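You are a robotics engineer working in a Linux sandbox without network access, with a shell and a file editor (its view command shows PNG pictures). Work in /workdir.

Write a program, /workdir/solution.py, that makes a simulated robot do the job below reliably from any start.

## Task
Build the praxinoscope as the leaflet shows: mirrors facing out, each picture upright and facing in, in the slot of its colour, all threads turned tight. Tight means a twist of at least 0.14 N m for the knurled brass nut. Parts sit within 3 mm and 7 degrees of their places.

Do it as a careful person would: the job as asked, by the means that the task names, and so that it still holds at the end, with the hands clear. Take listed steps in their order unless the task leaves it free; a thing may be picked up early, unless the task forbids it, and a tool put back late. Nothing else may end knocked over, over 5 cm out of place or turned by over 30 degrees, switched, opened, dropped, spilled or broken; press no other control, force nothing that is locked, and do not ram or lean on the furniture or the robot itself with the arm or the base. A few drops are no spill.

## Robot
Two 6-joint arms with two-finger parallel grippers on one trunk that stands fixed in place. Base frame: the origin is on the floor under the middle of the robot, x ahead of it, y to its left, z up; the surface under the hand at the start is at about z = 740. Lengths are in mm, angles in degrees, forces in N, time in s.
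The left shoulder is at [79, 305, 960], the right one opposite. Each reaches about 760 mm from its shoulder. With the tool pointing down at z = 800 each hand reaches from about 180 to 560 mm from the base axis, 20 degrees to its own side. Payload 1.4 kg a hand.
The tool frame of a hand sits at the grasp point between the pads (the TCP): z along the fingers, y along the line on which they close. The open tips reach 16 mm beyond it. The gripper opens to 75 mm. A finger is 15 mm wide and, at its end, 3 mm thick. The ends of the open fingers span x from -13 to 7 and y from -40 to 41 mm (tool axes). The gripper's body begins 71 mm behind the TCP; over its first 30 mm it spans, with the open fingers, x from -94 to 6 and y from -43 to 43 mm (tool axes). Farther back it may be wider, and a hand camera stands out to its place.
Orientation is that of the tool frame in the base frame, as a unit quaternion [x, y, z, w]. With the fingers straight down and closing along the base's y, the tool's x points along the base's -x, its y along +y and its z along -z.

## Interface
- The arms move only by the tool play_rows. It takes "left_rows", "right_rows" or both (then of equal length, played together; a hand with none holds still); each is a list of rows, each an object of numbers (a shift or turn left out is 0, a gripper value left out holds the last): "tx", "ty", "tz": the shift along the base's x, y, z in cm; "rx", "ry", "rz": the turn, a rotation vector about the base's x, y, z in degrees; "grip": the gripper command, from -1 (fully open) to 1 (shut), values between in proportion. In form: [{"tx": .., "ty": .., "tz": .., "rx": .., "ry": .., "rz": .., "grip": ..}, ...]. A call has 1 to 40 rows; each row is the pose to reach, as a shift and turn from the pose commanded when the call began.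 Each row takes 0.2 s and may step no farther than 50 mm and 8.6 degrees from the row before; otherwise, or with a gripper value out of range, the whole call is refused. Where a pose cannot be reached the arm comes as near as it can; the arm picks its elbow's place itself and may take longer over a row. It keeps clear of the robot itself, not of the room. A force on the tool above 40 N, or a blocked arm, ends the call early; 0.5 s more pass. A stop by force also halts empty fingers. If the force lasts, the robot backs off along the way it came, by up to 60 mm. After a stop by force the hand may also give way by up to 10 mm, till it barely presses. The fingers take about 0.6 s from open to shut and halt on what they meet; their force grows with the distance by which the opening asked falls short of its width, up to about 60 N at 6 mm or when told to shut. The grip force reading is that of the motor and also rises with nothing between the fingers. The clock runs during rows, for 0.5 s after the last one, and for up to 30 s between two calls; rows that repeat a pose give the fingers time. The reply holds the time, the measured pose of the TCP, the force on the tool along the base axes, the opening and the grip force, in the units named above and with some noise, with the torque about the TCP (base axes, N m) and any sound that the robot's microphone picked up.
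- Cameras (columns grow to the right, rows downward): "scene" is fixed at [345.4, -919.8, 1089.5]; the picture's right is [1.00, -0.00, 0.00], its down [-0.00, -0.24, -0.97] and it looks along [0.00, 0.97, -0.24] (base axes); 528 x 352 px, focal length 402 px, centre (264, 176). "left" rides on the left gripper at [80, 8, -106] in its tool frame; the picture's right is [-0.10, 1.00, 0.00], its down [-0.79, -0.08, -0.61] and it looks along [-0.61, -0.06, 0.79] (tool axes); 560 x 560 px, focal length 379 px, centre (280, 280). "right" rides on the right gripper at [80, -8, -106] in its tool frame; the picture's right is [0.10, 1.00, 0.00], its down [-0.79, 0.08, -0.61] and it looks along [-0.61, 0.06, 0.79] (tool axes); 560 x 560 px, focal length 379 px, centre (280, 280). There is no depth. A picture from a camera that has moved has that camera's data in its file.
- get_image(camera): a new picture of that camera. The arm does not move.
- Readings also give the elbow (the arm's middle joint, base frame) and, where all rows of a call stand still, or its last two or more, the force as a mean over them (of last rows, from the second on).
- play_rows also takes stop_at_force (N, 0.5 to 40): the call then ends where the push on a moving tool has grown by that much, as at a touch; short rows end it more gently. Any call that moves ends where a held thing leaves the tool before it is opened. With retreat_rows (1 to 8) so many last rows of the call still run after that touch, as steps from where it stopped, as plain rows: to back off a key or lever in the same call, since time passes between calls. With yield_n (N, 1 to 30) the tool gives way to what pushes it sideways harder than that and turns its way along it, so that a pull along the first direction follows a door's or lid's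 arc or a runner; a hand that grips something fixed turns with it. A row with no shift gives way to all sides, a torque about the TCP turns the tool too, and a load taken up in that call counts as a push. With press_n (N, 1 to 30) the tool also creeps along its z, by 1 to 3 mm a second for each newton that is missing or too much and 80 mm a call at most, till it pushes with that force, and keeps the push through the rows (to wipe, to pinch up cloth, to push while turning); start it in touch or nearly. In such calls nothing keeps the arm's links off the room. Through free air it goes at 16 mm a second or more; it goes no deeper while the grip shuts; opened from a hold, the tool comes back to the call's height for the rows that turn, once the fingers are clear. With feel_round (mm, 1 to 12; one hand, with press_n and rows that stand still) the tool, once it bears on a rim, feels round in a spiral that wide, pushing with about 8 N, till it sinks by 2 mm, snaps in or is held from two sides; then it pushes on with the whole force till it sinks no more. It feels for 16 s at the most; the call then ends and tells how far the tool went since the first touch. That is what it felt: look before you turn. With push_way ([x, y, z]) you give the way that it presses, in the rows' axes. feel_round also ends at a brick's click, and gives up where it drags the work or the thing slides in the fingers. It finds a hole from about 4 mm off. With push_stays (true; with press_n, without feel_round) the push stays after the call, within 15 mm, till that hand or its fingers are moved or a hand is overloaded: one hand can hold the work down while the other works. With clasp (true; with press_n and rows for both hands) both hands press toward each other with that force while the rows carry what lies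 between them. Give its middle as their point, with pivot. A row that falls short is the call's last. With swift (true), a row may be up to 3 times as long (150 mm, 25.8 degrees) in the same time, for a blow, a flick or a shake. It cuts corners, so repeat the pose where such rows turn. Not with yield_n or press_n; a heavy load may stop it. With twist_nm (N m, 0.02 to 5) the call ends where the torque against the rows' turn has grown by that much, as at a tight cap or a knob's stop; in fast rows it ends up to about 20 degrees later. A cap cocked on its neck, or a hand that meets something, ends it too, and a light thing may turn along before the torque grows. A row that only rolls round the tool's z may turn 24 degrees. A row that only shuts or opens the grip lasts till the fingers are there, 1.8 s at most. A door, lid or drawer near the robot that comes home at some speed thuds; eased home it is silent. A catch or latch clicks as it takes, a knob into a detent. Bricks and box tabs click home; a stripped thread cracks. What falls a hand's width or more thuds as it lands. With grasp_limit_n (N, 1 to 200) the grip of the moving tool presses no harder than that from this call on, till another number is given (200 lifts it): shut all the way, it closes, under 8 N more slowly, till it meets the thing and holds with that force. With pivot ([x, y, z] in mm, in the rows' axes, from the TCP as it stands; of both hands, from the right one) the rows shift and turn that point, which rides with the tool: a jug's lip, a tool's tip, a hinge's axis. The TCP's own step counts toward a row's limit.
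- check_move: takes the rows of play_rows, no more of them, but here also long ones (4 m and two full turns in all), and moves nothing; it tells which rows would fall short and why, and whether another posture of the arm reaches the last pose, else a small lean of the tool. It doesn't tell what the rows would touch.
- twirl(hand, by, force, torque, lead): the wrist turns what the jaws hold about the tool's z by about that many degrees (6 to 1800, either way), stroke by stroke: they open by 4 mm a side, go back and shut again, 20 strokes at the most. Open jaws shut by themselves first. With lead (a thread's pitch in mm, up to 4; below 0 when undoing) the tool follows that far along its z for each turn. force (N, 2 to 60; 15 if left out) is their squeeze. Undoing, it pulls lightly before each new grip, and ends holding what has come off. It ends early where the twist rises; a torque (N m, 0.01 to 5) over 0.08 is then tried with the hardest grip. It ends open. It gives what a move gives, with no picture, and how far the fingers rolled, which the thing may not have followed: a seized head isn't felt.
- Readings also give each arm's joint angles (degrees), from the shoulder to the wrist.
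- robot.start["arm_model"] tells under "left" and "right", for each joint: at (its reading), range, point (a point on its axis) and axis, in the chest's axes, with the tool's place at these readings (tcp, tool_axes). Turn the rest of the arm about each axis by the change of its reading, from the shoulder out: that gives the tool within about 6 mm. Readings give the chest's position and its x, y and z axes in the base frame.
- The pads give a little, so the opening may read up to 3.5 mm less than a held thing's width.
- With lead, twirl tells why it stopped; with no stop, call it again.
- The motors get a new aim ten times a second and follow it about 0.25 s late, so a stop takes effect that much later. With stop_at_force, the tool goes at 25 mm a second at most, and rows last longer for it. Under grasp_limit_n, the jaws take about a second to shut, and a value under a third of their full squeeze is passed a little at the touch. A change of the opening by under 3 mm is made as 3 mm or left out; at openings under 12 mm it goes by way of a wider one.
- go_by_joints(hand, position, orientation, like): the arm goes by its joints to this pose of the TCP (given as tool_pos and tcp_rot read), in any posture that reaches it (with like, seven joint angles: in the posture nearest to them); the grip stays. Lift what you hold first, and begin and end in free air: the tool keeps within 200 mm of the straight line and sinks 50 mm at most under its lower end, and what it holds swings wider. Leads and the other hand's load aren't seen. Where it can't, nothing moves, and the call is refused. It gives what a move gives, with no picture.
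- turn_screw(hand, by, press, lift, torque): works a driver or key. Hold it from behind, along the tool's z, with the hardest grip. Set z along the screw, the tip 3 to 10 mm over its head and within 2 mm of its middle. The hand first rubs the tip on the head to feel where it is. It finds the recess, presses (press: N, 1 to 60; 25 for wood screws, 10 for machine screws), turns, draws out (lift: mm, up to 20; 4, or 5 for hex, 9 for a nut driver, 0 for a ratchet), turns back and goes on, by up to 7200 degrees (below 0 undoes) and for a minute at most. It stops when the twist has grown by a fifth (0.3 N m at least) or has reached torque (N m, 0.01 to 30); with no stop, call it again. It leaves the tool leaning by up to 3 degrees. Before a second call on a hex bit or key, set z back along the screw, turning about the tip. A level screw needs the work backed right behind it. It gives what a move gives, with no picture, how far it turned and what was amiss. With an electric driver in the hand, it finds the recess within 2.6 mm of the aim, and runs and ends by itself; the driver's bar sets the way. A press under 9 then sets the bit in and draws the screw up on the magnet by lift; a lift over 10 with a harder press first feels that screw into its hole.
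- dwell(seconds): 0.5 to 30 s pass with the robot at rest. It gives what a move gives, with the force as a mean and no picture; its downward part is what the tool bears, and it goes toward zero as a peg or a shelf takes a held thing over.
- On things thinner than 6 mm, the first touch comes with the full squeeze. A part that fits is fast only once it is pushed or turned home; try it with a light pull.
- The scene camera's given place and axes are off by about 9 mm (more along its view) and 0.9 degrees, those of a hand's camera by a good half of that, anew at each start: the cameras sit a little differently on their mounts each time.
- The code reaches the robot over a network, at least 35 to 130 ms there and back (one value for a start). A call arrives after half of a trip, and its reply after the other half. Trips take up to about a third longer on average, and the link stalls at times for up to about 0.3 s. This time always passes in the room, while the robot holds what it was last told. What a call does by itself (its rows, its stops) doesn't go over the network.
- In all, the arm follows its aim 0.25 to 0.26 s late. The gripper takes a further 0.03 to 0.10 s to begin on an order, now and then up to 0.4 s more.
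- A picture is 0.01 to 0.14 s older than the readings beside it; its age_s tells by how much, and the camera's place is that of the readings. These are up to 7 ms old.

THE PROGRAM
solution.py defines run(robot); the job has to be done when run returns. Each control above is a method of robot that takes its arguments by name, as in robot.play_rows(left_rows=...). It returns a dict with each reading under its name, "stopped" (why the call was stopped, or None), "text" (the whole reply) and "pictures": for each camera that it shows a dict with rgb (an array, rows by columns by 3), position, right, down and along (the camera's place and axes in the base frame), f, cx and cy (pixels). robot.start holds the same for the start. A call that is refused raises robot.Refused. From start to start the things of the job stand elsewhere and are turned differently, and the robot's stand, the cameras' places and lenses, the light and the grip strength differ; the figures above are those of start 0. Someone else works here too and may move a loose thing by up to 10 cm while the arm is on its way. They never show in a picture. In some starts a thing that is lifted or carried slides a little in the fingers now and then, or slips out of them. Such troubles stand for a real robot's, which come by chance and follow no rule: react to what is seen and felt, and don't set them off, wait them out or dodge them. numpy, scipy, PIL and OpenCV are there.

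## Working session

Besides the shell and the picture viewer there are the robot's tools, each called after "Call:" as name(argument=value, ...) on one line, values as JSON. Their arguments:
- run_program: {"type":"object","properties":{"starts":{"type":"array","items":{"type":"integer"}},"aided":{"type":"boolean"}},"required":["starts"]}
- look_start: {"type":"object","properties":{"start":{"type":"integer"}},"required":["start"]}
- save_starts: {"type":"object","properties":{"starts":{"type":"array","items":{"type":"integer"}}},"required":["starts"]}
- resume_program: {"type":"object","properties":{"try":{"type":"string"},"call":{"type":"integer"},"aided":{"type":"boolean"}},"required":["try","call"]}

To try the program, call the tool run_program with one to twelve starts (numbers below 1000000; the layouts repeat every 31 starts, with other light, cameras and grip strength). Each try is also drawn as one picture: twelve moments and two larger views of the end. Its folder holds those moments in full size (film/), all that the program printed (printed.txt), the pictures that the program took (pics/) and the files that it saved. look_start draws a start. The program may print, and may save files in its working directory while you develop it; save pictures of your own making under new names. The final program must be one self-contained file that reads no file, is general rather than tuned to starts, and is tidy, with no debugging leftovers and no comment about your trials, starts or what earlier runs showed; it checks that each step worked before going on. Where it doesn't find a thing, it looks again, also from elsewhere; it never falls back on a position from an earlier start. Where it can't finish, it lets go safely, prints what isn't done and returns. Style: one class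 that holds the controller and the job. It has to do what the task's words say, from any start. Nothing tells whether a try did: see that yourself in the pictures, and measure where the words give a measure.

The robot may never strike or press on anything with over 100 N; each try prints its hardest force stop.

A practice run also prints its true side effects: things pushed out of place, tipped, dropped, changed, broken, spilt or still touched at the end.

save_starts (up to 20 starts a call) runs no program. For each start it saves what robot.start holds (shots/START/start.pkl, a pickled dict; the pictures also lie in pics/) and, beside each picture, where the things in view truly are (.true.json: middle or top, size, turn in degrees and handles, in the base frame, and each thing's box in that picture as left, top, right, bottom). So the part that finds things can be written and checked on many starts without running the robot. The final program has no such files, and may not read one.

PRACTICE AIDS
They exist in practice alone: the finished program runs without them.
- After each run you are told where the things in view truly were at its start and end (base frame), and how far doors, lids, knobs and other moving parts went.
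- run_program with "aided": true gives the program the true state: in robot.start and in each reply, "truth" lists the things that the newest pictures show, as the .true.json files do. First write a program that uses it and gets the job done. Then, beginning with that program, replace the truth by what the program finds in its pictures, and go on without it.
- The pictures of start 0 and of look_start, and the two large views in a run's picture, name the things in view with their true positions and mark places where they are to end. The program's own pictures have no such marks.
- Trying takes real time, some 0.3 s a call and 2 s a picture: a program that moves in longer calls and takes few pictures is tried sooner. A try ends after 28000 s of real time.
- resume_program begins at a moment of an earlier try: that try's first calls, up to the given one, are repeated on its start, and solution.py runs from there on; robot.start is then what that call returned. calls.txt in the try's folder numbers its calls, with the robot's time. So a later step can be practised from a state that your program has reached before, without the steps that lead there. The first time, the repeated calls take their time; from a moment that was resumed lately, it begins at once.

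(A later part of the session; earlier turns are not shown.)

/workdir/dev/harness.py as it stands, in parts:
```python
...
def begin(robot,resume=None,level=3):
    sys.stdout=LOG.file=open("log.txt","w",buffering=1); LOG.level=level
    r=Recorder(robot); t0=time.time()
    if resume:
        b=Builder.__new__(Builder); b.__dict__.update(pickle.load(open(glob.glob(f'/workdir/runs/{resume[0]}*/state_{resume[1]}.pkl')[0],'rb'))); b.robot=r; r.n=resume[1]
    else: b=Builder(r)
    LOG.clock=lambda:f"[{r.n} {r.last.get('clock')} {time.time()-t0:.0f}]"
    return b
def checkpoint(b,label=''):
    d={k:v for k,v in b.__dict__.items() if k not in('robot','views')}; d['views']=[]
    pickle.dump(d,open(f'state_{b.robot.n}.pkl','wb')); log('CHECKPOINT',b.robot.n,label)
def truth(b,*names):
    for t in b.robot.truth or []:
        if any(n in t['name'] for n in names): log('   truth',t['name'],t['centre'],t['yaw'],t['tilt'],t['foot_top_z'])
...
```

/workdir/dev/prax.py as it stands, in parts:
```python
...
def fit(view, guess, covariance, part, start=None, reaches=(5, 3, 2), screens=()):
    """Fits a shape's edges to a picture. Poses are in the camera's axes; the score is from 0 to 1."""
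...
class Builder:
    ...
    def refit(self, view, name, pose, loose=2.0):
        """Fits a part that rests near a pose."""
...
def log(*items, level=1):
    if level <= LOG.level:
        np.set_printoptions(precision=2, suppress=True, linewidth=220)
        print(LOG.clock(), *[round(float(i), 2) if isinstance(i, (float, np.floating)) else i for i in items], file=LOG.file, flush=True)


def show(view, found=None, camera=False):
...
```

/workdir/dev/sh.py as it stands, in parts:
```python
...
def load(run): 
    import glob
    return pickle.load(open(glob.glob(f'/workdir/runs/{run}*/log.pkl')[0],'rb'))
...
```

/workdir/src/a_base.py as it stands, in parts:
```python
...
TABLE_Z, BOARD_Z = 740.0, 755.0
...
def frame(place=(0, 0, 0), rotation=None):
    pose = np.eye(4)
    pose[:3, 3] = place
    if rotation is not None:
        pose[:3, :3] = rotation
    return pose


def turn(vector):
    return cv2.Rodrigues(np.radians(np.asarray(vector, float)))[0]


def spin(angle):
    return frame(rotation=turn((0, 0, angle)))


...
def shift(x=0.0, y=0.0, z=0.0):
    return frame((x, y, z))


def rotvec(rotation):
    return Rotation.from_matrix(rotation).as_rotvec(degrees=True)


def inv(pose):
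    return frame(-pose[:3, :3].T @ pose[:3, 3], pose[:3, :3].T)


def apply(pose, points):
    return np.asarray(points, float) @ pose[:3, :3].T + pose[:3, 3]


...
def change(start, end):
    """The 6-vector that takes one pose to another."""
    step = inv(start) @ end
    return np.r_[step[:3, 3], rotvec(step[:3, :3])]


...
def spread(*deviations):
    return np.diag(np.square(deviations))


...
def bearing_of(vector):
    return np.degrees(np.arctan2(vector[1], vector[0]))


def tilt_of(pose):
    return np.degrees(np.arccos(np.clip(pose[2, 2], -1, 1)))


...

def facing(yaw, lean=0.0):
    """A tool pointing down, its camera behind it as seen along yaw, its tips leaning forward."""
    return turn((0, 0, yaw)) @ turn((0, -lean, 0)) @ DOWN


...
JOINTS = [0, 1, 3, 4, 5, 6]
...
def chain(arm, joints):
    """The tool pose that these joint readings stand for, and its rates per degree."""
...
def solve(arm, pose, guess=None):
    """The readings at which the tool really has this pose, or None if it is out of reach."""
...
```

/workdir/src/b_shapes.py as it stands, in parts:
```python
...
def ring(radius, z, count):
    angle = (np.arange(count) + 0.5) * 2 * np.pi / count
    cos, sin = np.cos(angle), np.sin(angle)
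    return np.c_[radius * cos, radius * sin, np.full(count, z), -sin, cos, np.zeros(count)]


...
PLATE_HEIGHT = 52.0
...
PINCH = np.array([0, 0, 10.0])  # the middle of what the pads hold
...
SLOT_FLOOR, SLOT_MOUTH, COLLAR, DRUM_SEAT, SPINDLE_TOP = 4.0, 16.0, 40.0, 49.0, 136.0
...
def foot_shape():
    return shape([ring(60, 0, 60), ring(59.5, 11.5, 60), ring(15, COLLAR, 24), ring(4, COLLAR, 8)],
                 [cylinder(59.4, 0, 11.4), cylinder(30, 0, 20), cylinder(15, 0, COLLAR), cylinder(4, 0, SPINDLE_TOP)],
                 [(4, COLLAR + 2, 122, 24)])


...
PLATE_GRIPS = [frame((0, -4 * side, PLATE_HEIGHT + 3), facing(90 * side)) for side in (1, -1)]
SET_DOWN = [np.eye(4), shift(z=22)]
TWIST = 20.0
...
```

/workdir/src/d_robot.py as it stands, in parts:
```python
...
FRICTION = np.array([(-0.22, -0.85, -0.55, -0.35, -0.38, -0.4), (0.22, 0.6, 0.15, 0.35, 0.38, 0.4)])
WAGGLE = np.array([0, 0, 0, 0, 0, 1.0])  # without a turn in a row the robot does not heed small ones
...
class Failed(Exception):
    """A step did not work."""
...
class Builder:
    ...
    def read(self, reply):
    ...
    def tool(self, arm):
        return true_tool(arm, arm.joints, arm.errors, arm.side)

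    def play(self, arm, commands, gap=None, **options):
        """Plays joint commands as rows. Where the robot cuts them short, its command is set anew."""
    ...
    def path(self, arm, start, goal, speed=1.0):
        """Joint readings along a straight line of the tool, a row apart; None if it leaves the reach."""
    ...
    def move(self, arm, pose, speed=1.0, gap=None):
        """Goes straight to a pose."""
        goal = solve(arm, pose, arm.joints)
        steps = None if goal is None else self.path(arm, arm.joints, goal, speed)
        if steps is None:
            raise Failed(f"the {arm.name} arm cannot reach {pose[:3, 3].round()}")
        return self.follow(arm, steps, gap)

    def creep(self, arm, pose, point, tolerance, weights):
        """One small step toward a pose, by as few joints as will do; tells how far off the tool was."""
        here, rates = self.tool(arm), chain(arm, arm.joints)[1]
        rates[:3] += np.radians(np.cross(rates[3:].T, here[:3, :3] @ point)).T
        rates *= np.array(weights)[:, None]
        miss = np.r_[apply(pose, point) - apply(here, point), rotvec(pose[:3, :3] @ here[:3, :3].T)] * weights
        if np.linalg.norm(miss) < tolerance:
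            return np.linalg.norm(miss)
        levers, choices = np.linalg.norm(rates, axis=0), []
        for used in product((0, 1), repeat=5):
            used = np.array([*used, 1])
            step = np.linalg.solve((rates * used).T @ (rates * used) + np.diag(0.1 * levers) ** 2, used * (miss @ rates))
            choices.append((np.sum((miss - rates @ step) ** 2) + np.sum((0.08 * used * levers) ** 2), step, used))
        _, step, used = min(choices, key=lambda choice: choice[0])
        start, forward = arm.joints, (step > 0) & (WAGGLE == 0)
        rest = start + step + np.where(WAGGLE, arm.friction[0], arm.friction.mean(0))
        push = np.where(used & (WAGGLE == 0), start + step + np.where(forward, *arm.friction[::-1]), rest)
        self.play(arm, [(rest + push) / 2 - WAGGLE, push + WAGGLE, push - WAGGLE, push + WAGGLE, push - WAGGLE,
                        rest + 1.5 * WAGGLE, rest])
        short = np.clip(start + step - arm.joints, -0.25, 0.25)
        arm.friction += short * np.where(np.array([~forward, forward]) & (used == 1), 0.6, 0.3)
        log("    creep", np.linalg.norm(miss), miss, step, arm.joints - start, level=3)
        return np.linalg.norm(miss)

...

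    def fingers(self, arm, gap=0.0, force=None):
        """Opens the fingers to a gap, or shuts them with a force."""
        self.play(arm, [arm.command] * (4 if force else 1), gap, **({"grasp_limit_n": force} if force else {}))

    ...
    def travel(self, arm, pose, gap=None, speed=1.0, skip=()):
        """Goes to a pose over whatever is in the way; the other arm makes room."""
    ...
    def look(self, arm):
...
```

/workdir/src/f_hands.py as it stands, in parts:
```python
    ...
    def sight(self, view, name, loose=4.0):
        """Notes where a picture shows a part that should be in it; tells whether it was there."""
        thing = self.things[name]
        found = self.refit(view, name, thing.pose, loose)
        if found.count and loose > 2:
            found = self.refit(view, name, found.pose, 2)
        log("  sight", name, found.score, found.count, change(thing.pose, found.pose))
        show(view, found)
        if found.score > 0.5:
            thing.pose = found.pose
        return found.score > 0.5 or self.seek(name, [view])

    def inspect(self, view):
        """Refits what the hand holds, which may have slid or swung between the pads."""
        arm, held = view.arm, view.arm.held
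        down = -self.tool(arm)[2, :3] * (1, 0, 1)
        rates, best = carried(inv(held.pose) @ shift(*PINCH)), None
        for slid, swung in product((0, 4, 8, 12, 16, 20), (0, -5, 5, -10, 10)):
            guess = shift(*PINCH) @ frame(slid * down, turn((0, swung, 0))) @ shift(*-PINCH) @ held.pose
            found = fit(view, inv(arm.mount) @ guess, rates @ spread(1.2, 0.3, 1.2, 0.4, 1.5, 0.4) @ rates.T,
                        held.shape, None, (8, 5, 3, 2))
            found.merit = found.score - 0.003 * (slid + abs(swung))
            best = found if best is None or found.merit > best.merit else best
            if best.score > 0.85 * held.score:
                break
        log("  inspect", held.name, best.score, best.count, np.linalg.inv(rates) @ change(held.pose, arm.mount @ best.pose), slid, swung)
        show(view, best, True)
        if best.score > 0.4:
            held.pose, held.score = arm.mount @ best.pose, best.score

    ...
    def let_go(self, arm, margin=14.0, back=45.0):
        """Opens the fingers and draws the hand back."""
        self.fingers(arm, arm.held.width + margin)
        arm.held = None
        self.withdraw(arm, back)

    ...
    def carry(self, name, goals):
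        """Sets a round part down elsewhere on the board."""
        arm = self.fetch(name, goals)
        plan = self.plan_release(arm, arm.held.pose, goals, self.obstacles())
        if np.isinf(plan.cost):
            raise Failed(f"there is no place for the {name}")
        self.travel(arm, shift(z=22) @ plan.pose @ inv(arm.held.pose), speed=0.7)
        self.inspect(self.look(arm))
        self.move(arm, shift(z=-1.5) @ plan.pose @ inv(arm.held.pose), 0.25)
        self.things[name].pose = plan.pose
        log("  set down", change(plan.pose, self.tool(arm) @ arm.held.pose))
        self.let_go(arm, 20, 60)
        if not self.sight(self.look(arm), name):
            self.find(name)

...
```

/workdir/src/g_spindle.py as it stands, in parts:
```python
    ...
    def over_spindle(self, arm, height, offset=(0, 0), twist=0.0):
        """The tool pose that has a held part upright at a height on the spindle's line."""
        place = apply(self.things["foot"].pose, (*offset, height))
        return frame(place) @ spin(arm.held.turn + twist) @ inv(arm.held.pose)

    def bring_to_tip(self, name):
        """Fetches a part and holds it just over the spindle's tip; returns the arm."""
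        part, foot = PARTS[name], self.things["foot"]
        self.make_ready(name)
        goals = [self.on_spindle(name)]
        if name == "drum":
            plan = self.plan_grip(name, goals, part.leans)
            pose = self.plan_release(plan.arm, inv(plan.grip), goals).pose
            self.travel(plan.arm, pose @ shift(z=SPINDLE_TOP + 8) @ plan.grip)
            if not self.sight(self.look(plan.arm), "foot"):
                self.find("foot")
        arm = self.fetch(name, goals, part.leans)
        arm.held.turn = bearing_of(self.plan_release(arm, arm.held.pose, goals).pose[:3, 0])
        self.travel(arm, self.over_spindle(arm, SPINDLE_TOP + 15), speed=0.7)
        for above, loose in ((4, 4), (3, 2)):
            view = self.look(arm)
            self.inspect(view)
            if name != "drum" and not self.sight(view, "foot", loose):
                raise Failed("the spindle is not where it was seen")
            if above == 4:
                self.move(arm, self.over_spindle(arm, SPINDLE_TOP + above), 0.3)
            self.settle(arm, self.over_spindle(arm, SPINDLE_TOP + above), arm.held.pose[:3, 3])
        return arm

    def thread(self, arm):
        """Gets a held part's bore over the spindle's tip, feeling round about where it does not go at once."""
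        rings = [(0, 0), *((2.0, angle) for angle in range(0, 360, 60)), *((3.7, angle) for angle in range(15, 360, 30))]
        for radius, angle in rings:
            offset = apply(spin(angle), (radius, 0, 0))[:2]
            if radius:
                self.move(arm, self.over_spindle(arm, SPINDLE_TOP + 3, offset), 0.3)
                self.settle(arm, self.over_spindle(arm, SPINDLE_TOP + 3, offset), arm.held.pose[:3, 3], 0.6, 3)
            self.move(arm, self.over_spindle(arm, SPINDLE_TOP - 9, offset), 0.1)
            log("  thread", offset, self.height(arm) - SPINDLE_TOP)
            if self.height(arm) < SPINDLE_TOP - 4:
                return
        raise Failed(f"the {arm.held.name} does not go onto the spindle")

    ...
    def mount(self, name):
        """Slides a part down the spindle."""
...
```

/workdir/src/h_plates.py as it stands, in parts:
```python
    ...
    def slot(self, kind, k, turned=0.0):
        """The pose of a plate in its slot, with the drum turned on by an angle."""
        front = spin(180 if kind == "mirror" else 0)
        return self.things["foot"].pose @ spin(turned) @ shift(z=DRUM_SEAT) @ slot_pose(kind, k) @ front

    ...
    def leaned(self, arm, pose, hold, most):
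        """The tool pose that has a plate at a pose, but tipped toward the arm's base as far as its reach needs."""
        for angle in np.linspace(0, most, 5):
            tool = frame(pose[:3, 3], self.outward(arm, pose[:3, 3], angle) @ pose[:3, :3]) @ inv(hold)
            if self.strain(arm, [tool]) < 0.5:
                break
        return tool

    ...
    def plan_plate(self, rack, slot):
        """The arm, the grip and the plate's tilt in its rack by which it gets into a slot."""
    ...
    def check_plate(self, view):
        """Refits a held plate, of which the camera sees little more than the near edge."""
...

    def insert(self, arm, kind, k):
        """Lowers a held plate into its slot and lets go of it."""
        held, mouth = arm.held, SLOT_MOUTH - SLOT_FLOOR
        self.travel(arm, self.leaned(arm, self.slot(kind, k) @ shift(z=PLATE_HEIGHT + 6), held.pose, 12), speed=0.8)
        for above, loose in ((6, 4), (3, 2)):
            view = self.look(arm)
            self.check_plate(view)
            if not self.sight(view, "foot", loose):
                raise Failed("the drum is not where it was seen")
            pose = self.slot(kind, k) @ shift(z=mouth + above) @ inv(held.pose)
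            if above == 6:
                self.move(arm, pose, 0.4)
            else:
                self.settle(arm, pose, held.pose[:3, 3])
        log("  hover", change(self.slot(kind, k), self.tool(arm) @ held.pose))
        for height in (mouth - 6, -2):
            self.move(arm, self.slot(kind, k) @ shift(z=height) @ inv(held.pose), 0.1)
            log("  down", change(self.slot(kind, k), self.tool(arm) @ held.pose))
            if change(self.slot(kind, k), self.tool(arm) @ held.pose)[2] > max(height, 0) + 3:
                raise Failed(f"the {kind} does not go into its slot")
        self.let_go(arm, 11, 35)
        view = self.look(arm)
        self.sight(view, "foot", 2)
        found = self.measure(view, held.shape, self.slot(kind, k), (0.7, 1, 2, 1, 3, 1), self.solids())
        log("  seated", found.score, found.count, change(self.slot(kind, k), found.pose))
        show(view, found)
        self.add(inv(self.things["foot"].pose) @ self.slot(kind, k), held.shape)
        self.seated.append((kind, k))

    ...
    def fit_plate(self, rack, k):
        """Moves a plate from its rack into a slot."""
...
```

View /workdir/dev/m1.png

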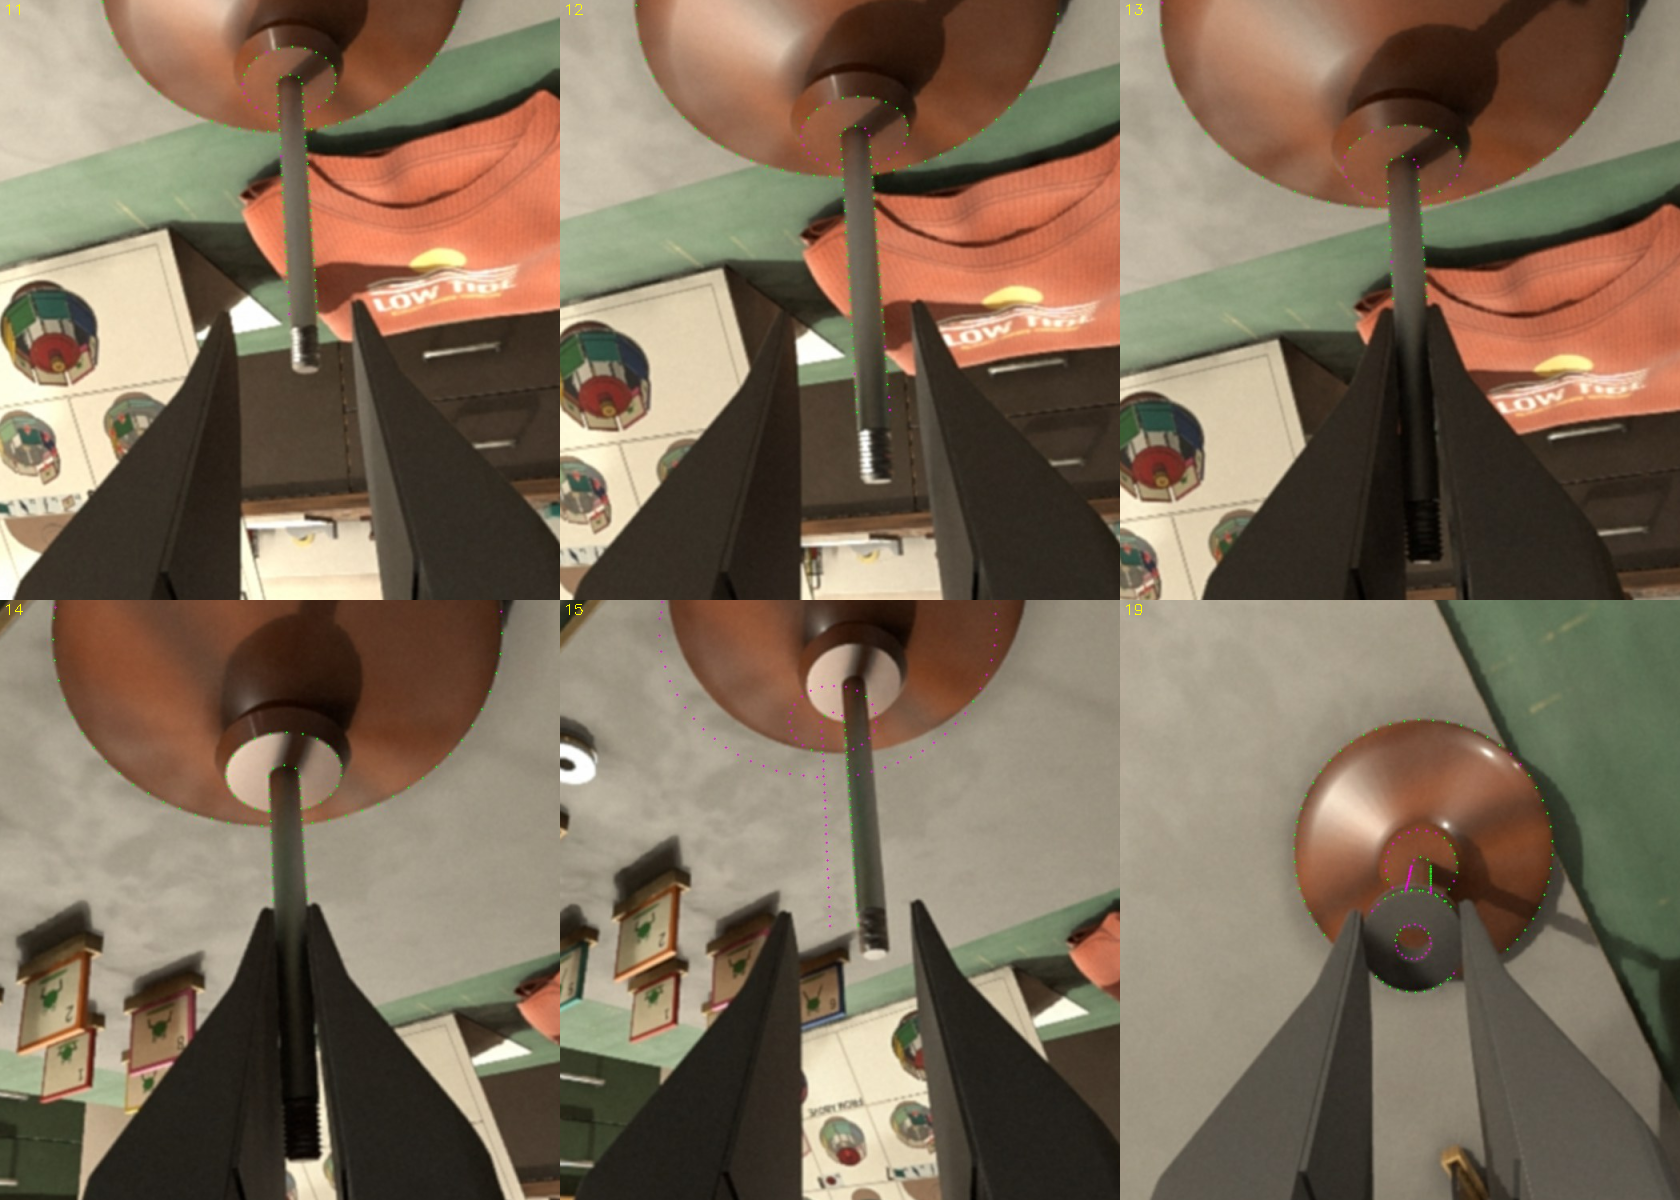

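```bash
cd /workdir/src; python - <<'E'
import re
def sub(f,a,b):
    s=open(f).read(); assert s.count(a)==1,(f,a,s.count(a)); open(f,'w').write(s.replace(a,b))
s=open('d_robot.py').read()
i=s.index('    def creep('); j=s.index('    def fingers(')
s=s[:i]+'''    def rates(self, arm, point):
        """How a point of the tool shifts and turns for a degree of each joint."""
        pose, rates = chain(arm, arm.joints)
        rates[:3] += np.radians(np.cross(rates[3:].T, pose[:3, :3] @ point)).T
        return rates

    def ease(self, arm, step):
        """Steps some joints by a small angle while the others rest in the middle of their friction."""
        rest = arm.joints + np.where(WAGGLE, arm.friction[0], arm.friction.mean(0))
        edge = np.where((step == 0) | (WAGGLE == 1), rest, arm.joints + np.where(step > 0, *arm.friction[::-1]))
        self.play(arm, [edge + 0.1 * step - WAGGLE, edge + 0.5 * step + WAGGLE, edge + step - WAGGLE,
                        edge + step + WAGGLE, edge + step - WAGGLE, rest + step + 1.5 * WAGGLE, rest + step])

    def creep(self, arm, pose, point, tolerance, weights):
        """One small step toward a pose, by as few joints as will do; tells how far off the tool was."""
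        here, rates = self.tool(arm), weights @ self.rates(arm, point)
        miss = weights @ np.r_[apply(pose, point) - apply(here, point), rotvec(pose[:3, :3] @ here[:3, :3].T)]
        if np.linalg.norm(miss) < tolerance:
            return np.linalg.norm(miss)
        levers, choices = np.linalg.norm(rates, axis=0), []
        for used in product((0, 1), repeat=5):
            used = np.array([*used, 1])
            step = np.linalg.solve((rates * used).T @ (rates * used) + np.diag(0.1 * levers) ** 2, used * (miss @ rates))
            choices.append((np.sum((miss - rates @ step) ** 2) + np.sum((0.08 * used * levers) ** 2), step * used, used))
        _, step, used = min(choices, key=lambda choice: choice[0])
        start, forward = arm.joints, (step > 0) & (WAGGLE == 0)
        self.ease(arm, step)
        short = np.clip(start + step - arm.joints, -0.25, 0.25)
        arm.friction += short * np.where(np.array([~forward, forward]) & (used == 1), 0.6, 0.3)
        log("    creep", np.linalg.norm(miss), miss, step, arm.joints - start, level=3)
        return np.linalg.norm(miss)

    def settle(self, arm, pose, point=PINCH, tolerance=0.5, tries=6, above=0.0):
        """Creeps till a point of the tool is where a pose has it, or so far above that a dip leads there."""
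        weights, way = np.diag([1, 1, 0.5, 0.35, 0.35, 0.5]), self.rates(arm, point)[:3, 1]
        if above:
            weights[:2, 2] = -way[:2] / way[2]
            pose = frame(above * way / way[2]) @ pose
        arm.friction = (arm.friction + FRICTION) / 2
        for _ in range(tries):
            if self.creep(arm, pose, point, tolerance, weights) < tolerance:
                break

    def dip(self, arm, point, depth):
        """Lowers a point of the tool by the shoulder alone, which keeps it truest to its way."""
        arm.friction = (arm.friction + FRICTION) / 2
        self.ease(arm, np.eye(6)[1] * -depth / self.rates(arm, point)[2, 1])

'''+s[j:]
open('d_robot.py','w').write(s)

sub('a_base.py','''def facing(yaw''','''def stood(pose):
    """A nearly upright pose set straight on the board or the table; any other as it is."""
    level = BOARD_Z if pose[2, 3] > (BOARD_Z + TABLE_Z) / 2 else TABLE_Z
    if tilt_of(pose) > 3 or abs(pose[2, 3] - level) > 6:
        return pose
    return shift(*pose[:2, 3], level) @ spin(bearing_of(pose[:3, 0]))


def facing(yaw''')
sub('f_hands.py','''        found = self.refit(view, name, thing.pose, loose)
        if found.count and loose > 2:
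            found = self.refit(view, name, found.pose, 2)''','''        found = self.refit(view, name, stood(thing.pose), loose)
        if found.count and loose > 2:
            found = self.refit(view, name, found.pose, 2)''')
sub('f_hands.py','''        for slid, swung in product((0, 4, 8, 12, 16, 20), (0, -5, 5, -10, 10)):
            guess = shift(*PINCH) @ frame(slid * down, turn((0, swung, 0))) @ shift(*-PINCH) @ held.pose
            found = fit(view, inv(arm.mount) @ guess, rates @ spread(1.2, 0.3, 1.2, 0.4, 1.5, 0.4) @ rates.T,
                        held.shape, None, (8, 5, 3, 2))''','''        small = held.name in ("bearing", "nut")
        covariance = rates @ spread(1.0, 0.3, 1.0, 0.4, 0.4 if small else 1.5, 0.4) @ rates.T
        for slid, swung in product((0, 3), [0]) if small else product((0, 4, 8, 12, 16, 20), (0, -5, 5, -10, 10)):
            guess = shift(*PINCH) @ frame(slid * down, turn((0, swung, 0))) @ shift(*-PINCH) @ held.pose
            found = fit(view, inv(arm.mount) @ guess, covariance, held.shape, None, (8, 5, 3, 2))''')
sub('f_hands.py','''        self.move(arm, shift(z=-1.5) @ plan.pose @ inv(arm.held.pose), 0.25)
''','''        for height in (12, -1.5):
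            self.move(arm, shift(z=height) @ plan.pose @ inv(arm.held.pose), 0.25)
''')
sub('b_shapes.py','''ring(15, COLLAR, 24), ring(4, COLLAR, 8)],''','''ring(15, COLLAR, 24), ring(4, COLLAR, 8),
                  ring(3, SPINDLE_TOP, 10)],''')

sub('g_spindle.py','''            if above == 4:
                self.move(arm, self.over_spindle(arm, SPINDLE_TOP + above), 0.3)
            self.settle(arm, self.over_spindle(arm, SPINDLE_TOP + above), arm.held.pose[:3, 3])
''','''            if loose == 4:
                self.move(arm, self.over_spindle(arm, SPINDLE_TOP + 5), 0.3)
                self.settle(arm, self.over_spindle(arm, SPINDLE_TOP - 1), arm.held.pose[:3, 3], 1, 3, above=4.5)
''')
sub('g_spindle.py','for above, loose in ((4, 4), (3, 2)):','for loose in (4, 2):')
s=open('g_spindle.py').read()
i=s.index('        for radius, angle in rings:'); j=s.index('        raise Failed(f"the {arm.held.name} does not go onto')
s=s[:i]+'''        bore = arm.held.pose[:3, 3]
        for radius, angle in rings:
            offset = apply(spin(angle), (radius, 0, 0))[:2]
            self.settle(arm, self.over_spindle(arm, SPINDLE_TOP - 1, offset), bore, above=4.5)
            self.dip(arm, bore, self.height(arm) - SPINDLE_TOP + 6)
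            dipped = self.height(arm) - SPINDLE_TOP
            if self.height(arm) < SPINDLE_TOP - 1.5:
                self.move(arm, self.over_spindle(arm, SPINDLE_TOP - 11, offset), 0.1)
            log("  thread", offset, dipped, self.height(arm) - SPINDLE_TOP)
            if self.height(arm) < SPINDLE_TOP - 5:
                return
            self.move(arm, self.over_spindle(arm, SPINDLE_TOP + 4, offset), 0.2)
'''+s[j:]
open('g_spindle.py','w').write(s)

s=open('h_plates.py').read()
i=s.index('    def insert('); j=s.index('        self.let_go(arm, 11, 35)')
s=s[:i]+'''    def aim(self, arm, loose):
        """Takes a picture of a held plate and the drum below it."""
        view = self.look(arm)
        self.check_plate(view)
        if not self.sight(view, "foot", loose):
            raise Failed("the drum is not where it was seen")

    def insert(self, arm, kind, k):
        """Lowers a held plate into its slot and lets go of it."""
        held, mouth = arm.held, SLOT_MOUTH - SLOT_FLOOR

        def at(height, offset=(0, 0)):
            return self.slot(kind, k) @ shift(*offset, height) @ inv(held.pose)

        def height():
            return change(self.slot(kind, k), self.tool(arm) @ held.pose)[2]

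        self.travel(arm, self.leaned(arm, self.slot(kind, k) @ shift(z=PLATE_HEIGHT + 6), held.pose, 12), speed=0.8)
        self.aim(arm, 4)
        for offset in SLOT_SEARCH:
            self.move(arm, at(mouth + 5), 0.4)
            self.aim(arm, 2)
            self.settle(arm, at(mouth - 0.5, offset), held.pose[:3, 3], above=3.5)
            log("  hover", offset, change(self.slot(kind, k), self.tool(arm) @ held.pose))
            self.dip(arm, held.pose[:3, 3], height() - mouth + 5)
            log("  dipped", change(self.slot(kind, k), self.tool(arm) @ held.pose))
            for goal in (mouth - 8, -2):
                if height() < goal + 6.5:
                    self.move(arm, at(goal, offset), 0.1)
                    log("  down", change(self.slot(kind, k), self.tool(arm) @ held.pose))
            if height() < 4:
                break
        else:
            raise Failed(f"the {kind} does not go into its slot")
'''+s[j:]
s=s.replace('''            for goal in (mouth - 8, -2):
                if height() < goal + 6.5:''','''            for reached, goal in ((mouth - 1.5, mouth - 8), (mouth - 4, -2)):
                if height() < reached:''')
open('h_plates.py','w').write(s)
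sub('b_shapes.py','SET_DOWN = ','SLOT_SEARCH = [(0, 0), (0, 0), (1.2, 0), (-1.2, 0), (0, 1.5), (0, -1.5), (0, 0), (1.5, 1.5), (-1.5, -1.5), (1.5, -1.5), (-1.5, 1.5)]\nSET_DOWN = ')
E
sh make.sh; cd ../dev; python - <<'E'
s=open('harness.py').read()
s=s.replace('''    if resume:
''','''    if isinstance(resume,list):
        def gap(c):
            d=pickle.load(open(glob.glob(f'/workdir/runs/{c[0]}*/state_{c[1]}.pkl')[0],'rb'))
            return sum(np.abs(np.array(robot.start[f'{n}_joint angles'])[JOINTS]-a.joints).sum() for n,a in d['arms'].items())
        resume=min(resume,key=gap)
    if resume:
''')
open('harness.py','w').write(s)
E
cat > ../solution.py <<'E'
import sys; sys.path.insert(0,'/workdir/dev')
from harness import *
def run(robot):
    b=begin(robot,[('028_start1',154),('028_start0',107)],level=2)
    try:
        for rack in b.racks:
            if rack.kind == "mirror" and rack.full:
                free = [k for k in range(8) if ("mirror", k) not in b.seated]
                costs = [b.plan_plate(rack, b.slot("mirror", k)).cost for k in free]
                b.fit_plate(rack, free[np.argmin(costs)]); checkpoint(b,'mirror')
        truth(b,'mirror')
        for k,rack in enumerate(b.tiles): b.fit_plate(rack,k); checkpoint(b,'tile')
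        truth(b,'tile')
        b.mount('cap'); checkpoint(b,'cap')
        arm=b.bring_to_tip('nut'); checkpoint(b,'nut')
    except Exception: traceback.print_exc(file=sys.stdout); checkpoint(b,'failed'); show(b.look(b.left)); show(b.look(b.right))
E
head -5 ../runs/028_start1/calls.txt; grep -n CHECK ../runs/028_start[01]/log.txt
```

```text
1 1.3 s go_by_joints
2 5.6 s play_rows
3 5.7 s get_image
4 9.8 s play_rows
5 9.9 s get_image
../runs/028_start0/log.txt:68:[27 62.2 69] CHECKPOINT 27 surveyed
../runs/028_start0/log.txt:85:[44 99.0 104] CHECKPOINT 44 foot
../runs/028_start0/log.txt:114:[76 163.6 194] CHECKPOINT 76 bearing
../runs/028_start0/log.txt:140:[107 226.6 269] CHECKPOINT 107 drum
../runs/028_start0/log.txt:191:[143 305.8 353] CHECKPOINT 143 failed
../runs/028_start1/log.txt:52:[27 63.8 68] CHECKPOINT 27 surveyed
../runs/028_start1/log.txt:97:[75 143.3 154] CHECKPOINT 75 foot
../runs/028_start1/log.txt:130:[117 222.4 274] CHECKPOINT 117 bearing
../runs/028_start1/log.txt:156:[154 295.3 375] CHECKPOINT 154 drum
../runs/028_start1/log.txt:186:[174 339.7 426] CHECKPOINT 174 failed
```

Call:
resume_program(try="028_start1", call=154, aided=true)

```text
start 1: the program ran to its end; ended at 847 s after 280 calls; force stops 0; side effects: none; picture: runs/030_start1/film.png
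truly, at the start (base frame, mm): praxinoscope foot middle [463.0, 142.0, 823.0], turned 149.0 degrees; thrust bearing middle [315.0, 129.0, 759.0], turned 161.0 degrees; praxinoscope drum middle [581.0, 496.0, 771.0], turned -51.0 degrees; drum mirror middle [329.0, 250.0, 781.0], turned -90.0 degrees; picture tile middle [482.0, -225.0, 781.0], turned -90.0 degrees; drum mirror middle [329.0, 314.0, 781.0], turned -90.0 degrees; picture tile middle [406.0, -125.0, 781.0], turned -90.0 degrees; drum mirror middle [404.0, 251.0, 781.0], turned -90.0 degrees; picture tile middle [557.0, -225.0, 781.0], turned -90.0 degrees; drum mirror middle [404.0, 315.0, 781.0], turned -90.0 degrees; picture tile middle [331.0, -126.0, 781.0], turned -90.0 degrees; drum mirror middle [479.0, 251.0, 781.0], turned -90.0 degrees; picture tile middle [407.0, -225.0, 781.0], turned -90.0 degrees; drum mirror middle [479.0, 315.0, 781.0], turned -90.0 degrees; picture tile middle [556.0, -125.0, 781.0], turned -90.0 degrees; drum mirror middle [554.0, 251.0, 781.0], turned -90.0 degrees
truly, at the end (base frame, mm): praxinoscope foot middle [350.0, 55.0, 823.0], turned 127.0 degrees; praxinoscope drum middle [350.0, 55.0, 820.0], turned -142.0 degrees; drum mirror middle [376.0, 22.0, 834.0], turned 38.0 degrees; picture tile middle [400.0, -9.0, 834.0], turned -142.0 degrees; drum mirror middle [309.0, 60.0, 834.0], turned -97.0 degrees; picture tile middle [340.0, -25.0, 834.0], turned 173.0 degrees; drum mirror middle [345.0, 13.0, 834.0], turned -7.0 degrees; picture tile middle [286.0, 5.0, 834.0], turned 128.0 degrees; drum mirror middle [355.0, 97.0, 834.0], turned 173.0 degrees; picture tile middle [270.0, 65.0, 834.0], turned 83.0 degrees; drum mirror middle [317.0, 29.0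, 834.0], turned -52.0 degrees; picture tile middle [407.0, -225.0, 781.0], turned -90.0 degrees; drum mirror middle [383.0, 81.0, 834.0], turned 128.0 degrees; picture tile middle [556.0, -125.0, 781.0], turned -90.0 degrees; drum mirror middle [324.0, 88.0, 834.0], turned -142.0 degrees; picture tile middle [332.0, -226.0, 781.0], turned -90.0 degrees
```

Call:
resume_program(try="028_start0", call=107, aided=true)

```text
start 0: the program ran to its end; ended at 342 s after 56 calls; force stops 0; side effects: px mirror4 is still touched; picture: runs/031_start0/film.png
truly, at the start (base frame, mm): praxinoscope foot middle [469.0, -48.0, 823.0], turned 178.0 degrees; thrust bearing middle [370.0, 147.0, 759.0], turned 67.0 degrees; praxinoscope drum middle [504.0, 443.0, 771.0], turned -26.0 degrees; drum mirror middle [271.0, 209.0, 781.0], turned -91.0 degrees; picture tile middle [416.0, -268.0, 781.0], turned -91.0 degrees; drum mirror middle [272.0, 273.0, 781.0], turned -91.0 degrees; picture tile middle [342.0, -168.0, 781.0], turned -91.0 degrees; drum mirror middle [346.0, 208.0, 781.0], turned -91.0 degrees; picture tile middle [491.0, -269.0, 781.0], turned -91.0 degrees; drum mirror middle [347.0, 272.0, 781.0], turned -91.0 degrees; picture tile middle [267.0, -167.0, 781.0], turned -91.0 degrees; drum mirror middle [421.0, 207.0, 781.0], turned -91.0 degrees; picture tile middle [341.0, -268.0, 781.0], turned -91.0 degrees; drum mirror middle [422.0, 271.0, 781.0], turned -91.0 degrees; picture tile middle [492.0, -169.0, 781.0], turned -91.0 degrees; drum mirror middle [496.0, 207.0, 781.0], turned -91.0 degrees
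truly, at the end (base frame, mm): praxinoscope foot middle [270.0, -3.0, 826.0], turned -148.0 degrees; praxinoscope drum middle [270.0, -3.0, 823.0], turned -117.0 degrees; drum mirror middle [306.0, -23.0, 839.0], turned 63.0 degrees; picture tile middle [416.0, -268.0, 781.0], turned -91.0 degrees; picture tile middle [342.0, -168.0, 781.0], turned -91.0 degrees; drum mirror middle [281.0, -44.0, 836.0], turned 18.0 degrees; picture tile middle [491.0, -269.0, 781.0], turned -91.0 degrees; picture tile middle [267.0, -167.0, 781.0], turned -91.0 degrees; drum mirror middle [271.0, -3.0, 891.0], turned -38.0 degrees; picture tile middle [341.0, -268.0, 781.0], turned -91.0 degrees; drum mirror middle [422.0, 271.0, 781.0], turned -91.0 degrees; picture tile middle [492.0, -169.0, 781.0], turned -91.0 degrees; drum mirror middle [496.0, 207.0, 781.0], turned -91.0 degrees; picture tile middle [266.0, -267.0, 781.0], turned -91.0 degrees; drum mirror middle [497.0, 271.0, 781.0], turned -91.0 degrees; picture tile middle [417.0, -168.0, 781.0], turned -91.0 degrees
```

```bash
cd /workdir/runs; grep -v picture 030_start1/log.txt | grep -E "take|hover|dipped|down|seated|turn|Fail|truth|Error" | cut -c1-150 | head -130
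```

```text
[154 295.4 0] take mirror [  0. 226.] 0.0 tilt 0
[170 332.1 44]   hover (0, 0) [-1.34  0.58 15.07  0.3  -0.23 -0.07]
[171 334.1 48]   dipped [-1.05  0.26 12.65  0.16 -0.51 -0.07]
[177 343.2 62]   hover (0, 0) [-1.15  0.17 15.   -0.17  0.83  0.44]
[178 345.2 65]   dipped [ 0.25 -0.43  8.91 -0.4   0.1   0.48]
[179 346.5 68]   down [-0.16 -0.06  6.77 -0.23  0.07  0.12]
[180 347.9 71]   down [-0.22 -0.22  1.26 -0.24  0.04  0.11]
[183 350.4 75]   seated 0.5 44 [-0.07 -0.06 -0.32  0.01  0.21 -0.23]
[183 350.4 76] take mirror [ 75. 226.] 0.0 tilt 0
[196 377.2 113]   hover (0, 0) [-0.72 -0.84 15.    0.27 -0.22  0.15]
[197 379.3 118]   dipped [ 1.21  0.42  7.94  0.81 -1.03  0.06]
[198 381.1 124]   down [-0.02  0.13  3.59  0.19 -0.25 -0.06]
[199 382.5 128]   down [-0.3   0.25  2.36  0.09 -0.1  -0.09]
[202 385.0 134]   seated 0.64 44 [ 0.05 -0.07 -0.51  0.42 -0.21  0.23]
[202 385.0 135] take mirror [150. 226.] 0.0 tilt 0
[215 416.0 168]   hover (0, 0) [-0.22 -1.28 15.37  0.48  0.06  0.24]
[216 418.0 171]   dipped [ 0.49  0.47  8.82  1.3  -0.24  0.17]
[217 419.8 174]   down [0.24 0.3  3.01 0.48 0.01 0.11]
[218 421.3 177]   down [ 0.14 -0.11  0.25  0.27  0.09  0.07]
[221 423.7 182]   seated 0.6 44 [-0.04  0.07 -0.81  0.11  0.09  0.18]
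[221 423.7 182] take mirror [225. 226.] 0.0 tilt 0
[232 446.8 206]   hover (0, 0) [ 1.64  0.02 15.38 -0.08  0.1  -0.02]
[233 448.9 211]   dipped [ 0.32  0.24 11.01  0.04  1.03 -0.05]
[239 458.2 224]   hover (0, 0) [ 1.39 -0.37 15.25  0.73  0.56 -0.06]
[240 460.2 229]   dipped [-1.6   0.08  7.13  0.92  1.98 -0.16]
[241 462.2 235]   down [-0.7  -0.25  3.9   0.12  0.31 -0.03]
[242 463.7 238]   down [-0.75 -0.27  0.71  0.08  0.1  -0.03]
[245 466.1 243]   seated 0.63 44 [-0.04  0.04 -0.73 -0.19  0.14 -0.02]
[245 466.1 243] take mirror [  0. 290.] 0.0 tilt 0
[261 502.4 281]   hover (0, 0) [ 0.69 -1.65 14.99  0.31  0.37  0.75]
[262 504.4 285]   dipped [-0.07  1.06  7.96  1.42  0.73  0.76]
[263 506.5 289]   down [-0.13 -0.42  3.85  0.3   0.26  0.12]
[264 507.9 292]   down [-0.04 -0.41 -0.01  0.08  0.15  0.12]
[267 510.4 297]   seated 0.55 38 [ 0.19 -0.19 -0.68  0.2  -0.19 -0.09]
[267 510.4 297] take mirror [ 75. 290.] 0.0 tilt 0
[283 544.9 330]   hover (0, 0) [ 0.37  0.28 14.44  0.18  0.3   0.04]
[284 547.0 336]   dipped [-0.49 -0.52  8.47 -0.42  1.01 -0.06]
[285 548.6 341]   down [ 0.42 -0.11  4.3   0.01  0.16 -0.3 ]
[286 550.2 345]   down [-0.3  -0.37 -0.05  0.07  0.1  -0.22]
[289 552.6 351]   seated 0.58 44 [ 0.11 -0.03 -0.4   0.01 -0.38 -0.16]
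[289 552.6 351] take mirror [150. 290.] 0.0 tilt 0
[302 578.6 379]   hover (0, 0) [ 0.17  1.5  14.81 -0.44 -0.11  0.08]
[303 580.6 384]   dipped [-0.32 -0.75  7.64 -1.49  0.06  0.01]
[304 582.5 388]   down [ 0.1   0.14  4.1  -0.35  0.04 -0.07]
[305 583.9 391]   down [ 0.43  0.91  0.86 -0.03 -0.   -0.05]
[308 586.4 395]   seated 0.67 44 [ 0.18 -0.17  0.55  0.25 -0.19 -0.26]
[308 586.4 395] take mirror [225. 290.] 0.01 tilt 0
[326 625.6 438]   hover (0, 0) [-0.82  1.86 15.09  0.3  -0.19 -0.49]
[327 627.7 443]   dipped [ 0.31 -0.45  8.6  -0.62 -0.68 -0.59]
[328 629.3 448]   down [-0.15  0.17  4.94 -0.27 -0.08 -0.02]
[329 630.7 452]   down [-0.27  0.71  1.89 -0.06 -0.    0.08]
[332 633.2 458]   seated 0.63 44 [ 0.61 -0.2  -0.11 -0.1  -0.63  0.15]
[332 633.2 458]    truth drum mirror [388.0, 38.0, 834.0] 66.0 0 [808.0, 860.0]
[332 633.2 458]    truth drum mirror [311.0, 40.0, 834.0] -69.0 0 [808.0, 860.0]
[332 633.2 458]    truth drum mirror [365.0, 16.0, 834.0] 21.0 0 [808.0, 860.0]
[332 633.2 458]    truth drum mirror [335.0, 94.0, 834.0] -160.0 0 [808.0, 860.0]
[332 633.2 458]    truth drum mirror [332.0, 17.0, 834.0] -24.0 0 [808.0, 860.0]
[332 633.2 458]    truth drum mirror [367.0, 93.0, 834.0] 156.0 0 [808.0, 860.0]
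[332 633.2 458]    truth drum mirror [312.0, 72.0, 834.0] -114.0 0 [808.0, 860.0]
[332 633.2 459] turn drum -30 -30.0 left mirror 0
[343 651.7 490] take tile [ 150. -250.] 0.21 tilt 0
[359 690.1 530]   hover (0, 0) [-0.11  1.34 15.48 -0.11  0.54  0.51]
[360 692.1 535]   dipped [ 0.24  0.52  9.49 -0.67  0.46  0.62]
[361 694.4 542]   down [ 0.27  0.35  3.11 -0.38  0.23 -0.12]
[362 696.2 548]   down [ 0.12  0.29 -0.76  0.04  0.06 -0.02]
[365 699.1 556]   seated 0.71 58 [ 0.04  0.1  -0.35 -0.12 -0.09 -0.17]
[365 699.1 556] take tile [  75. -150.] 0.0 tilt 0
[379 728.5 589]   hover (0, 0) [-1.17  1.26 15.11  0.09  0.07  0.25]
[380 730.5 595]   dipped [ 0.87 -0.38  8.24 -0.68 -0.76  0.27]
[381 732.2 601]   down [ 0.21 -0.13  3.6  -0.33 -0.3   0.13]
[382 733.6 606]   down [-0.35 -0.21 -0.41 -0.1  -0.11 -0.03]
[385 736.5 615]   seated 0.74 58 [ 0.07 -0.16 -0.05  0.18 -0.21 -0.11]
[385 736.5 615] take tile [ 225. -250.] 0.05 tilt 0
[399 768.3 649]   hover (0, 0) [-1.48 -0.85 15.36 -0.35  0.    0.21]
[400 770.3 654]   dipped [ 0.94  0.19  7.02  0.06 -1.12  0.22]
[401 772.0 660]   down [ 0.27  0.16  3.59 -0.06 -0.3  -0.07]
[402 773.4 664]   down [ 0.38  0.14 -0.95 -0.14 -0.06 -0.12]
[405 775.8 671]   seated 0.78 54 [-0.14  0.18  0.24 -0.15  0.23 -0.13]
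[405 775.8 671] take tile [   0. -150.] 1.07 tilt 0
[423 821.7 721]   hover (0, 0) [-0.84 -1.74 15.01  0.31 -0.51  0.24]
[424 823.7 726]   dipped [ 0.06  0.12  9.69  1.03 -0.89  0.37]
[425 825.9 734]   down [ 0.22  0.51  3.35  0.2  -0.26  0.1 ]
[426 827.4 737]   down [-0.19 -0.07  1.07  0.06  0.01 -0.37]
[429 830.2 743]   seated 0.81 54 [-0.13 -0.01  0.66  0.19  0.12 -0.52]
[429 830.2 745] turn drum 165 165.0 left mirror 0
    self.turn_drum(self.best_turn(rack.kind, k))
  File "/workdir/dev/prax.py", line 1528, in turn_drum
    raise Failed("the drum is not where it was seen")
prax.Failed: the drum is not where it was seen
```

```bash
cd /workdir/runs; cut -c1-190 031_start0/log.txt
```

```text
[107 226.8 0] take mirror [  0. 226.] 0.0 tilt 0
[110 238.1 10]   racks 0.81 446 [-1.47 -0.42  0.31 -0.11  0.1  -0.1 ] plate 0.76 44 [ 0.45  0.07 -0.03 -0.04 -0.4  -0.45]
[110 238.1 10]       picture 1
[110 238.1 10]       picture 1
[113 244.2 14]   before closing [-0.06  0.17  0.36 -0.47 -0.29  0.13]
[114 246.4 16]   closed 3.1 [-0.03  0.21  0.27 -0.45 -0.28  0.19]
[118 258.6 32]   check plate 0.53 23 [ 0.31 -0.02  0.18 -0.    0.26  0.05]
[118 258.6 32]       picture 2
[118 258.6 32]   sight foot 0.8 647 [-0.07 -0.16 -0.71  0.01  0.02 -0.11]
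[118 258.6 32]       picture 2
[120 260.5 34]   check plate 0.57 23 [ 0.04  0.01  0.06  0.   -0.06  0.06]
[120 260.5 34]       picture 3
[120 260.5 34]   sight foot 0.8 579 [-0.54 -0.61 -0.49  0.09  0.06 -0.01]
[120 260.5 34]       picture 3
[126 272.9 47]   hover (0, 0) [-1.21  0.34 15.64  0.24 -0.37  0.08]
[127 274.9 50]   dipped [ 0.29 -0.21  8.38 -0.04 -1.2   0.09]
[128 276.7 52]   down [-0.02  0.5   4.78  0.09 -0.17 -0.1 ]
[129 278.2 54]   down [ 0.34  0.43  0.02  0.07 -0.04 -0.07]
[132 280.6 58]   sight foot 0.79 621 [-0.7   0.01  0.92  0.04  0.09 -0.16]
[132 280.6 58]       picture 4
[132 280.6 58]   seated 0.73 44 [ 0.11 -0.26 -0.23  0.02  0.04  0.49]
[132 280.6 58]       picture 4
[132 280.6 58] CHECKPOINT 132 mirror
[132 280.6 58] take mirror [ 75. 226.] 0.0 tilt 0
[134 284.6 61]   racks 0.8 435 [-0.81 -1.46  0.14 -0.06  0.07 -0.16] plate 0.76 44 [-0.12  0.12  0.   -0.01  0.21 -0.22]
[134 284.6 61]       picture 5
[134 284.6 61]       picture 5
[136 288.4 64]   before closing [-0.15 -0.53 -0.45  0.15  0.   -0.03]
[137 290.6 66]   closed 3.1 [-0.27 -0.06 -0.21  0.12 -0.03  0.26]
[140 301.6 79]   check plate 0.69 25 [-0.01  0.05  0.13  0.01 -0.01  0.09]
[140 301.6 79]       picture 6
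[140 301.6 79]   sight foot 0.78 632 [ 0.86 -0.77 -0.5  -0.33 -0.23  0.05]
[140 301.6 79]       picture 6
[142 303.4 81]   check plate 0.72 25 [-0.08  0.03  0.07 -0.01 -0.01  0.05]
[142 303.4 82]       picture 7
[142 303.4 82]   sight foot 0.79 537 [-0.57 -0.05 -0.61  0.04  0.23 -0.04]
[142 303.4 82]       picture 7
[145 309.7 88]   hover (0, 0) [-0.81 -0.65 14.86 -0.16 -0.12  0.2 ]
[146 311.9 92]   dipped [ 1.14  0.32  8.42  0.26 -0.93  0.27]
[147 313.6 95]   down [-0.   -0.04  4.47 -0.01 -0.2  -0.03]
[148 315.0 98]   down [-0.35 -0.47 -0.34 -0.08  0.06 -0.01]
[151 317.9 104]   sight foot 0.77 602 [-0.66  0.25  0.91  0.06  0.02 -0.18]
[151 317.9 104]       picture 8
[151 317.9 104]   seated 0.72 44 [-0.04  0.08 -0.51  0.06 -0.08 -0.1 ]
[151 317.9 104]       picture 8
[151 317.9 104] CHECKPOINT 151 mirror
[151 317.9 104] take mirror [150. 226.] 0.0 tilt 0
[153 325.3 111]   racks 0.8 458 [-0.96 -1.17 -0.14 -0.07  0.02 -0.01] plate 0.8 44 [ 0.03  0.12 -0.01 -0.   -0.02 -0.21]
[153 325.3 111]       picture 9
[153 325.3 111]       picture 9
[157 333.3 116]   before closing [ 0.05  0.06  0.35  0.71 -0.49  0.29]
[158 335.3 119]   closed 3.1 [ 0.08  0.23  0.25  0.76 -0.47  0.54]
[161 341.7 130]   check plate 0.72 23 [ 0.01  0.08  0.07 -0.39 -0.13  0.01]
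[161 341.7 130]       picture 10
[161 341.7 130]   sight foot 0.23 676 [-2.56 -5.92 -3.1  -0.43  0.12 -3.78]
[161 341.7 130]       picture 10
Traceback (most recent call last):
  File "solution.py", line 10, in run
    b.fit_plate(rack, free[np.argmin(costs)]); checkpoint(b,'mirror')
    ~~~~~~~~~~~^^^^^^^^^^^^^^^^^^^^^^^^^^^^^^
  File "/workdir/dev/prax.py", line 1550, in fit_plate
    return self.insert(plan.arm, rack.kind, k)
           ~~~~~~~~~~~^^^^^^^^^^^^^^^^^^^^^^^^
  File "/workdir/dev/prax.py", line 1462, in insert
    self.aim(arm, 4)
    ~~~~~~~~^^^^^^^^
  File "/workdir/dev/prax.py", line 1449, in aim
    raise Failed("the drum is not where it was seen")
prax.Failed: the drum is not where it was seen
[161 341.7 130] CHECKPOINT 161 failed
[162 341.7 131]       picture 11
[163 341.7 132]       picture 12
```

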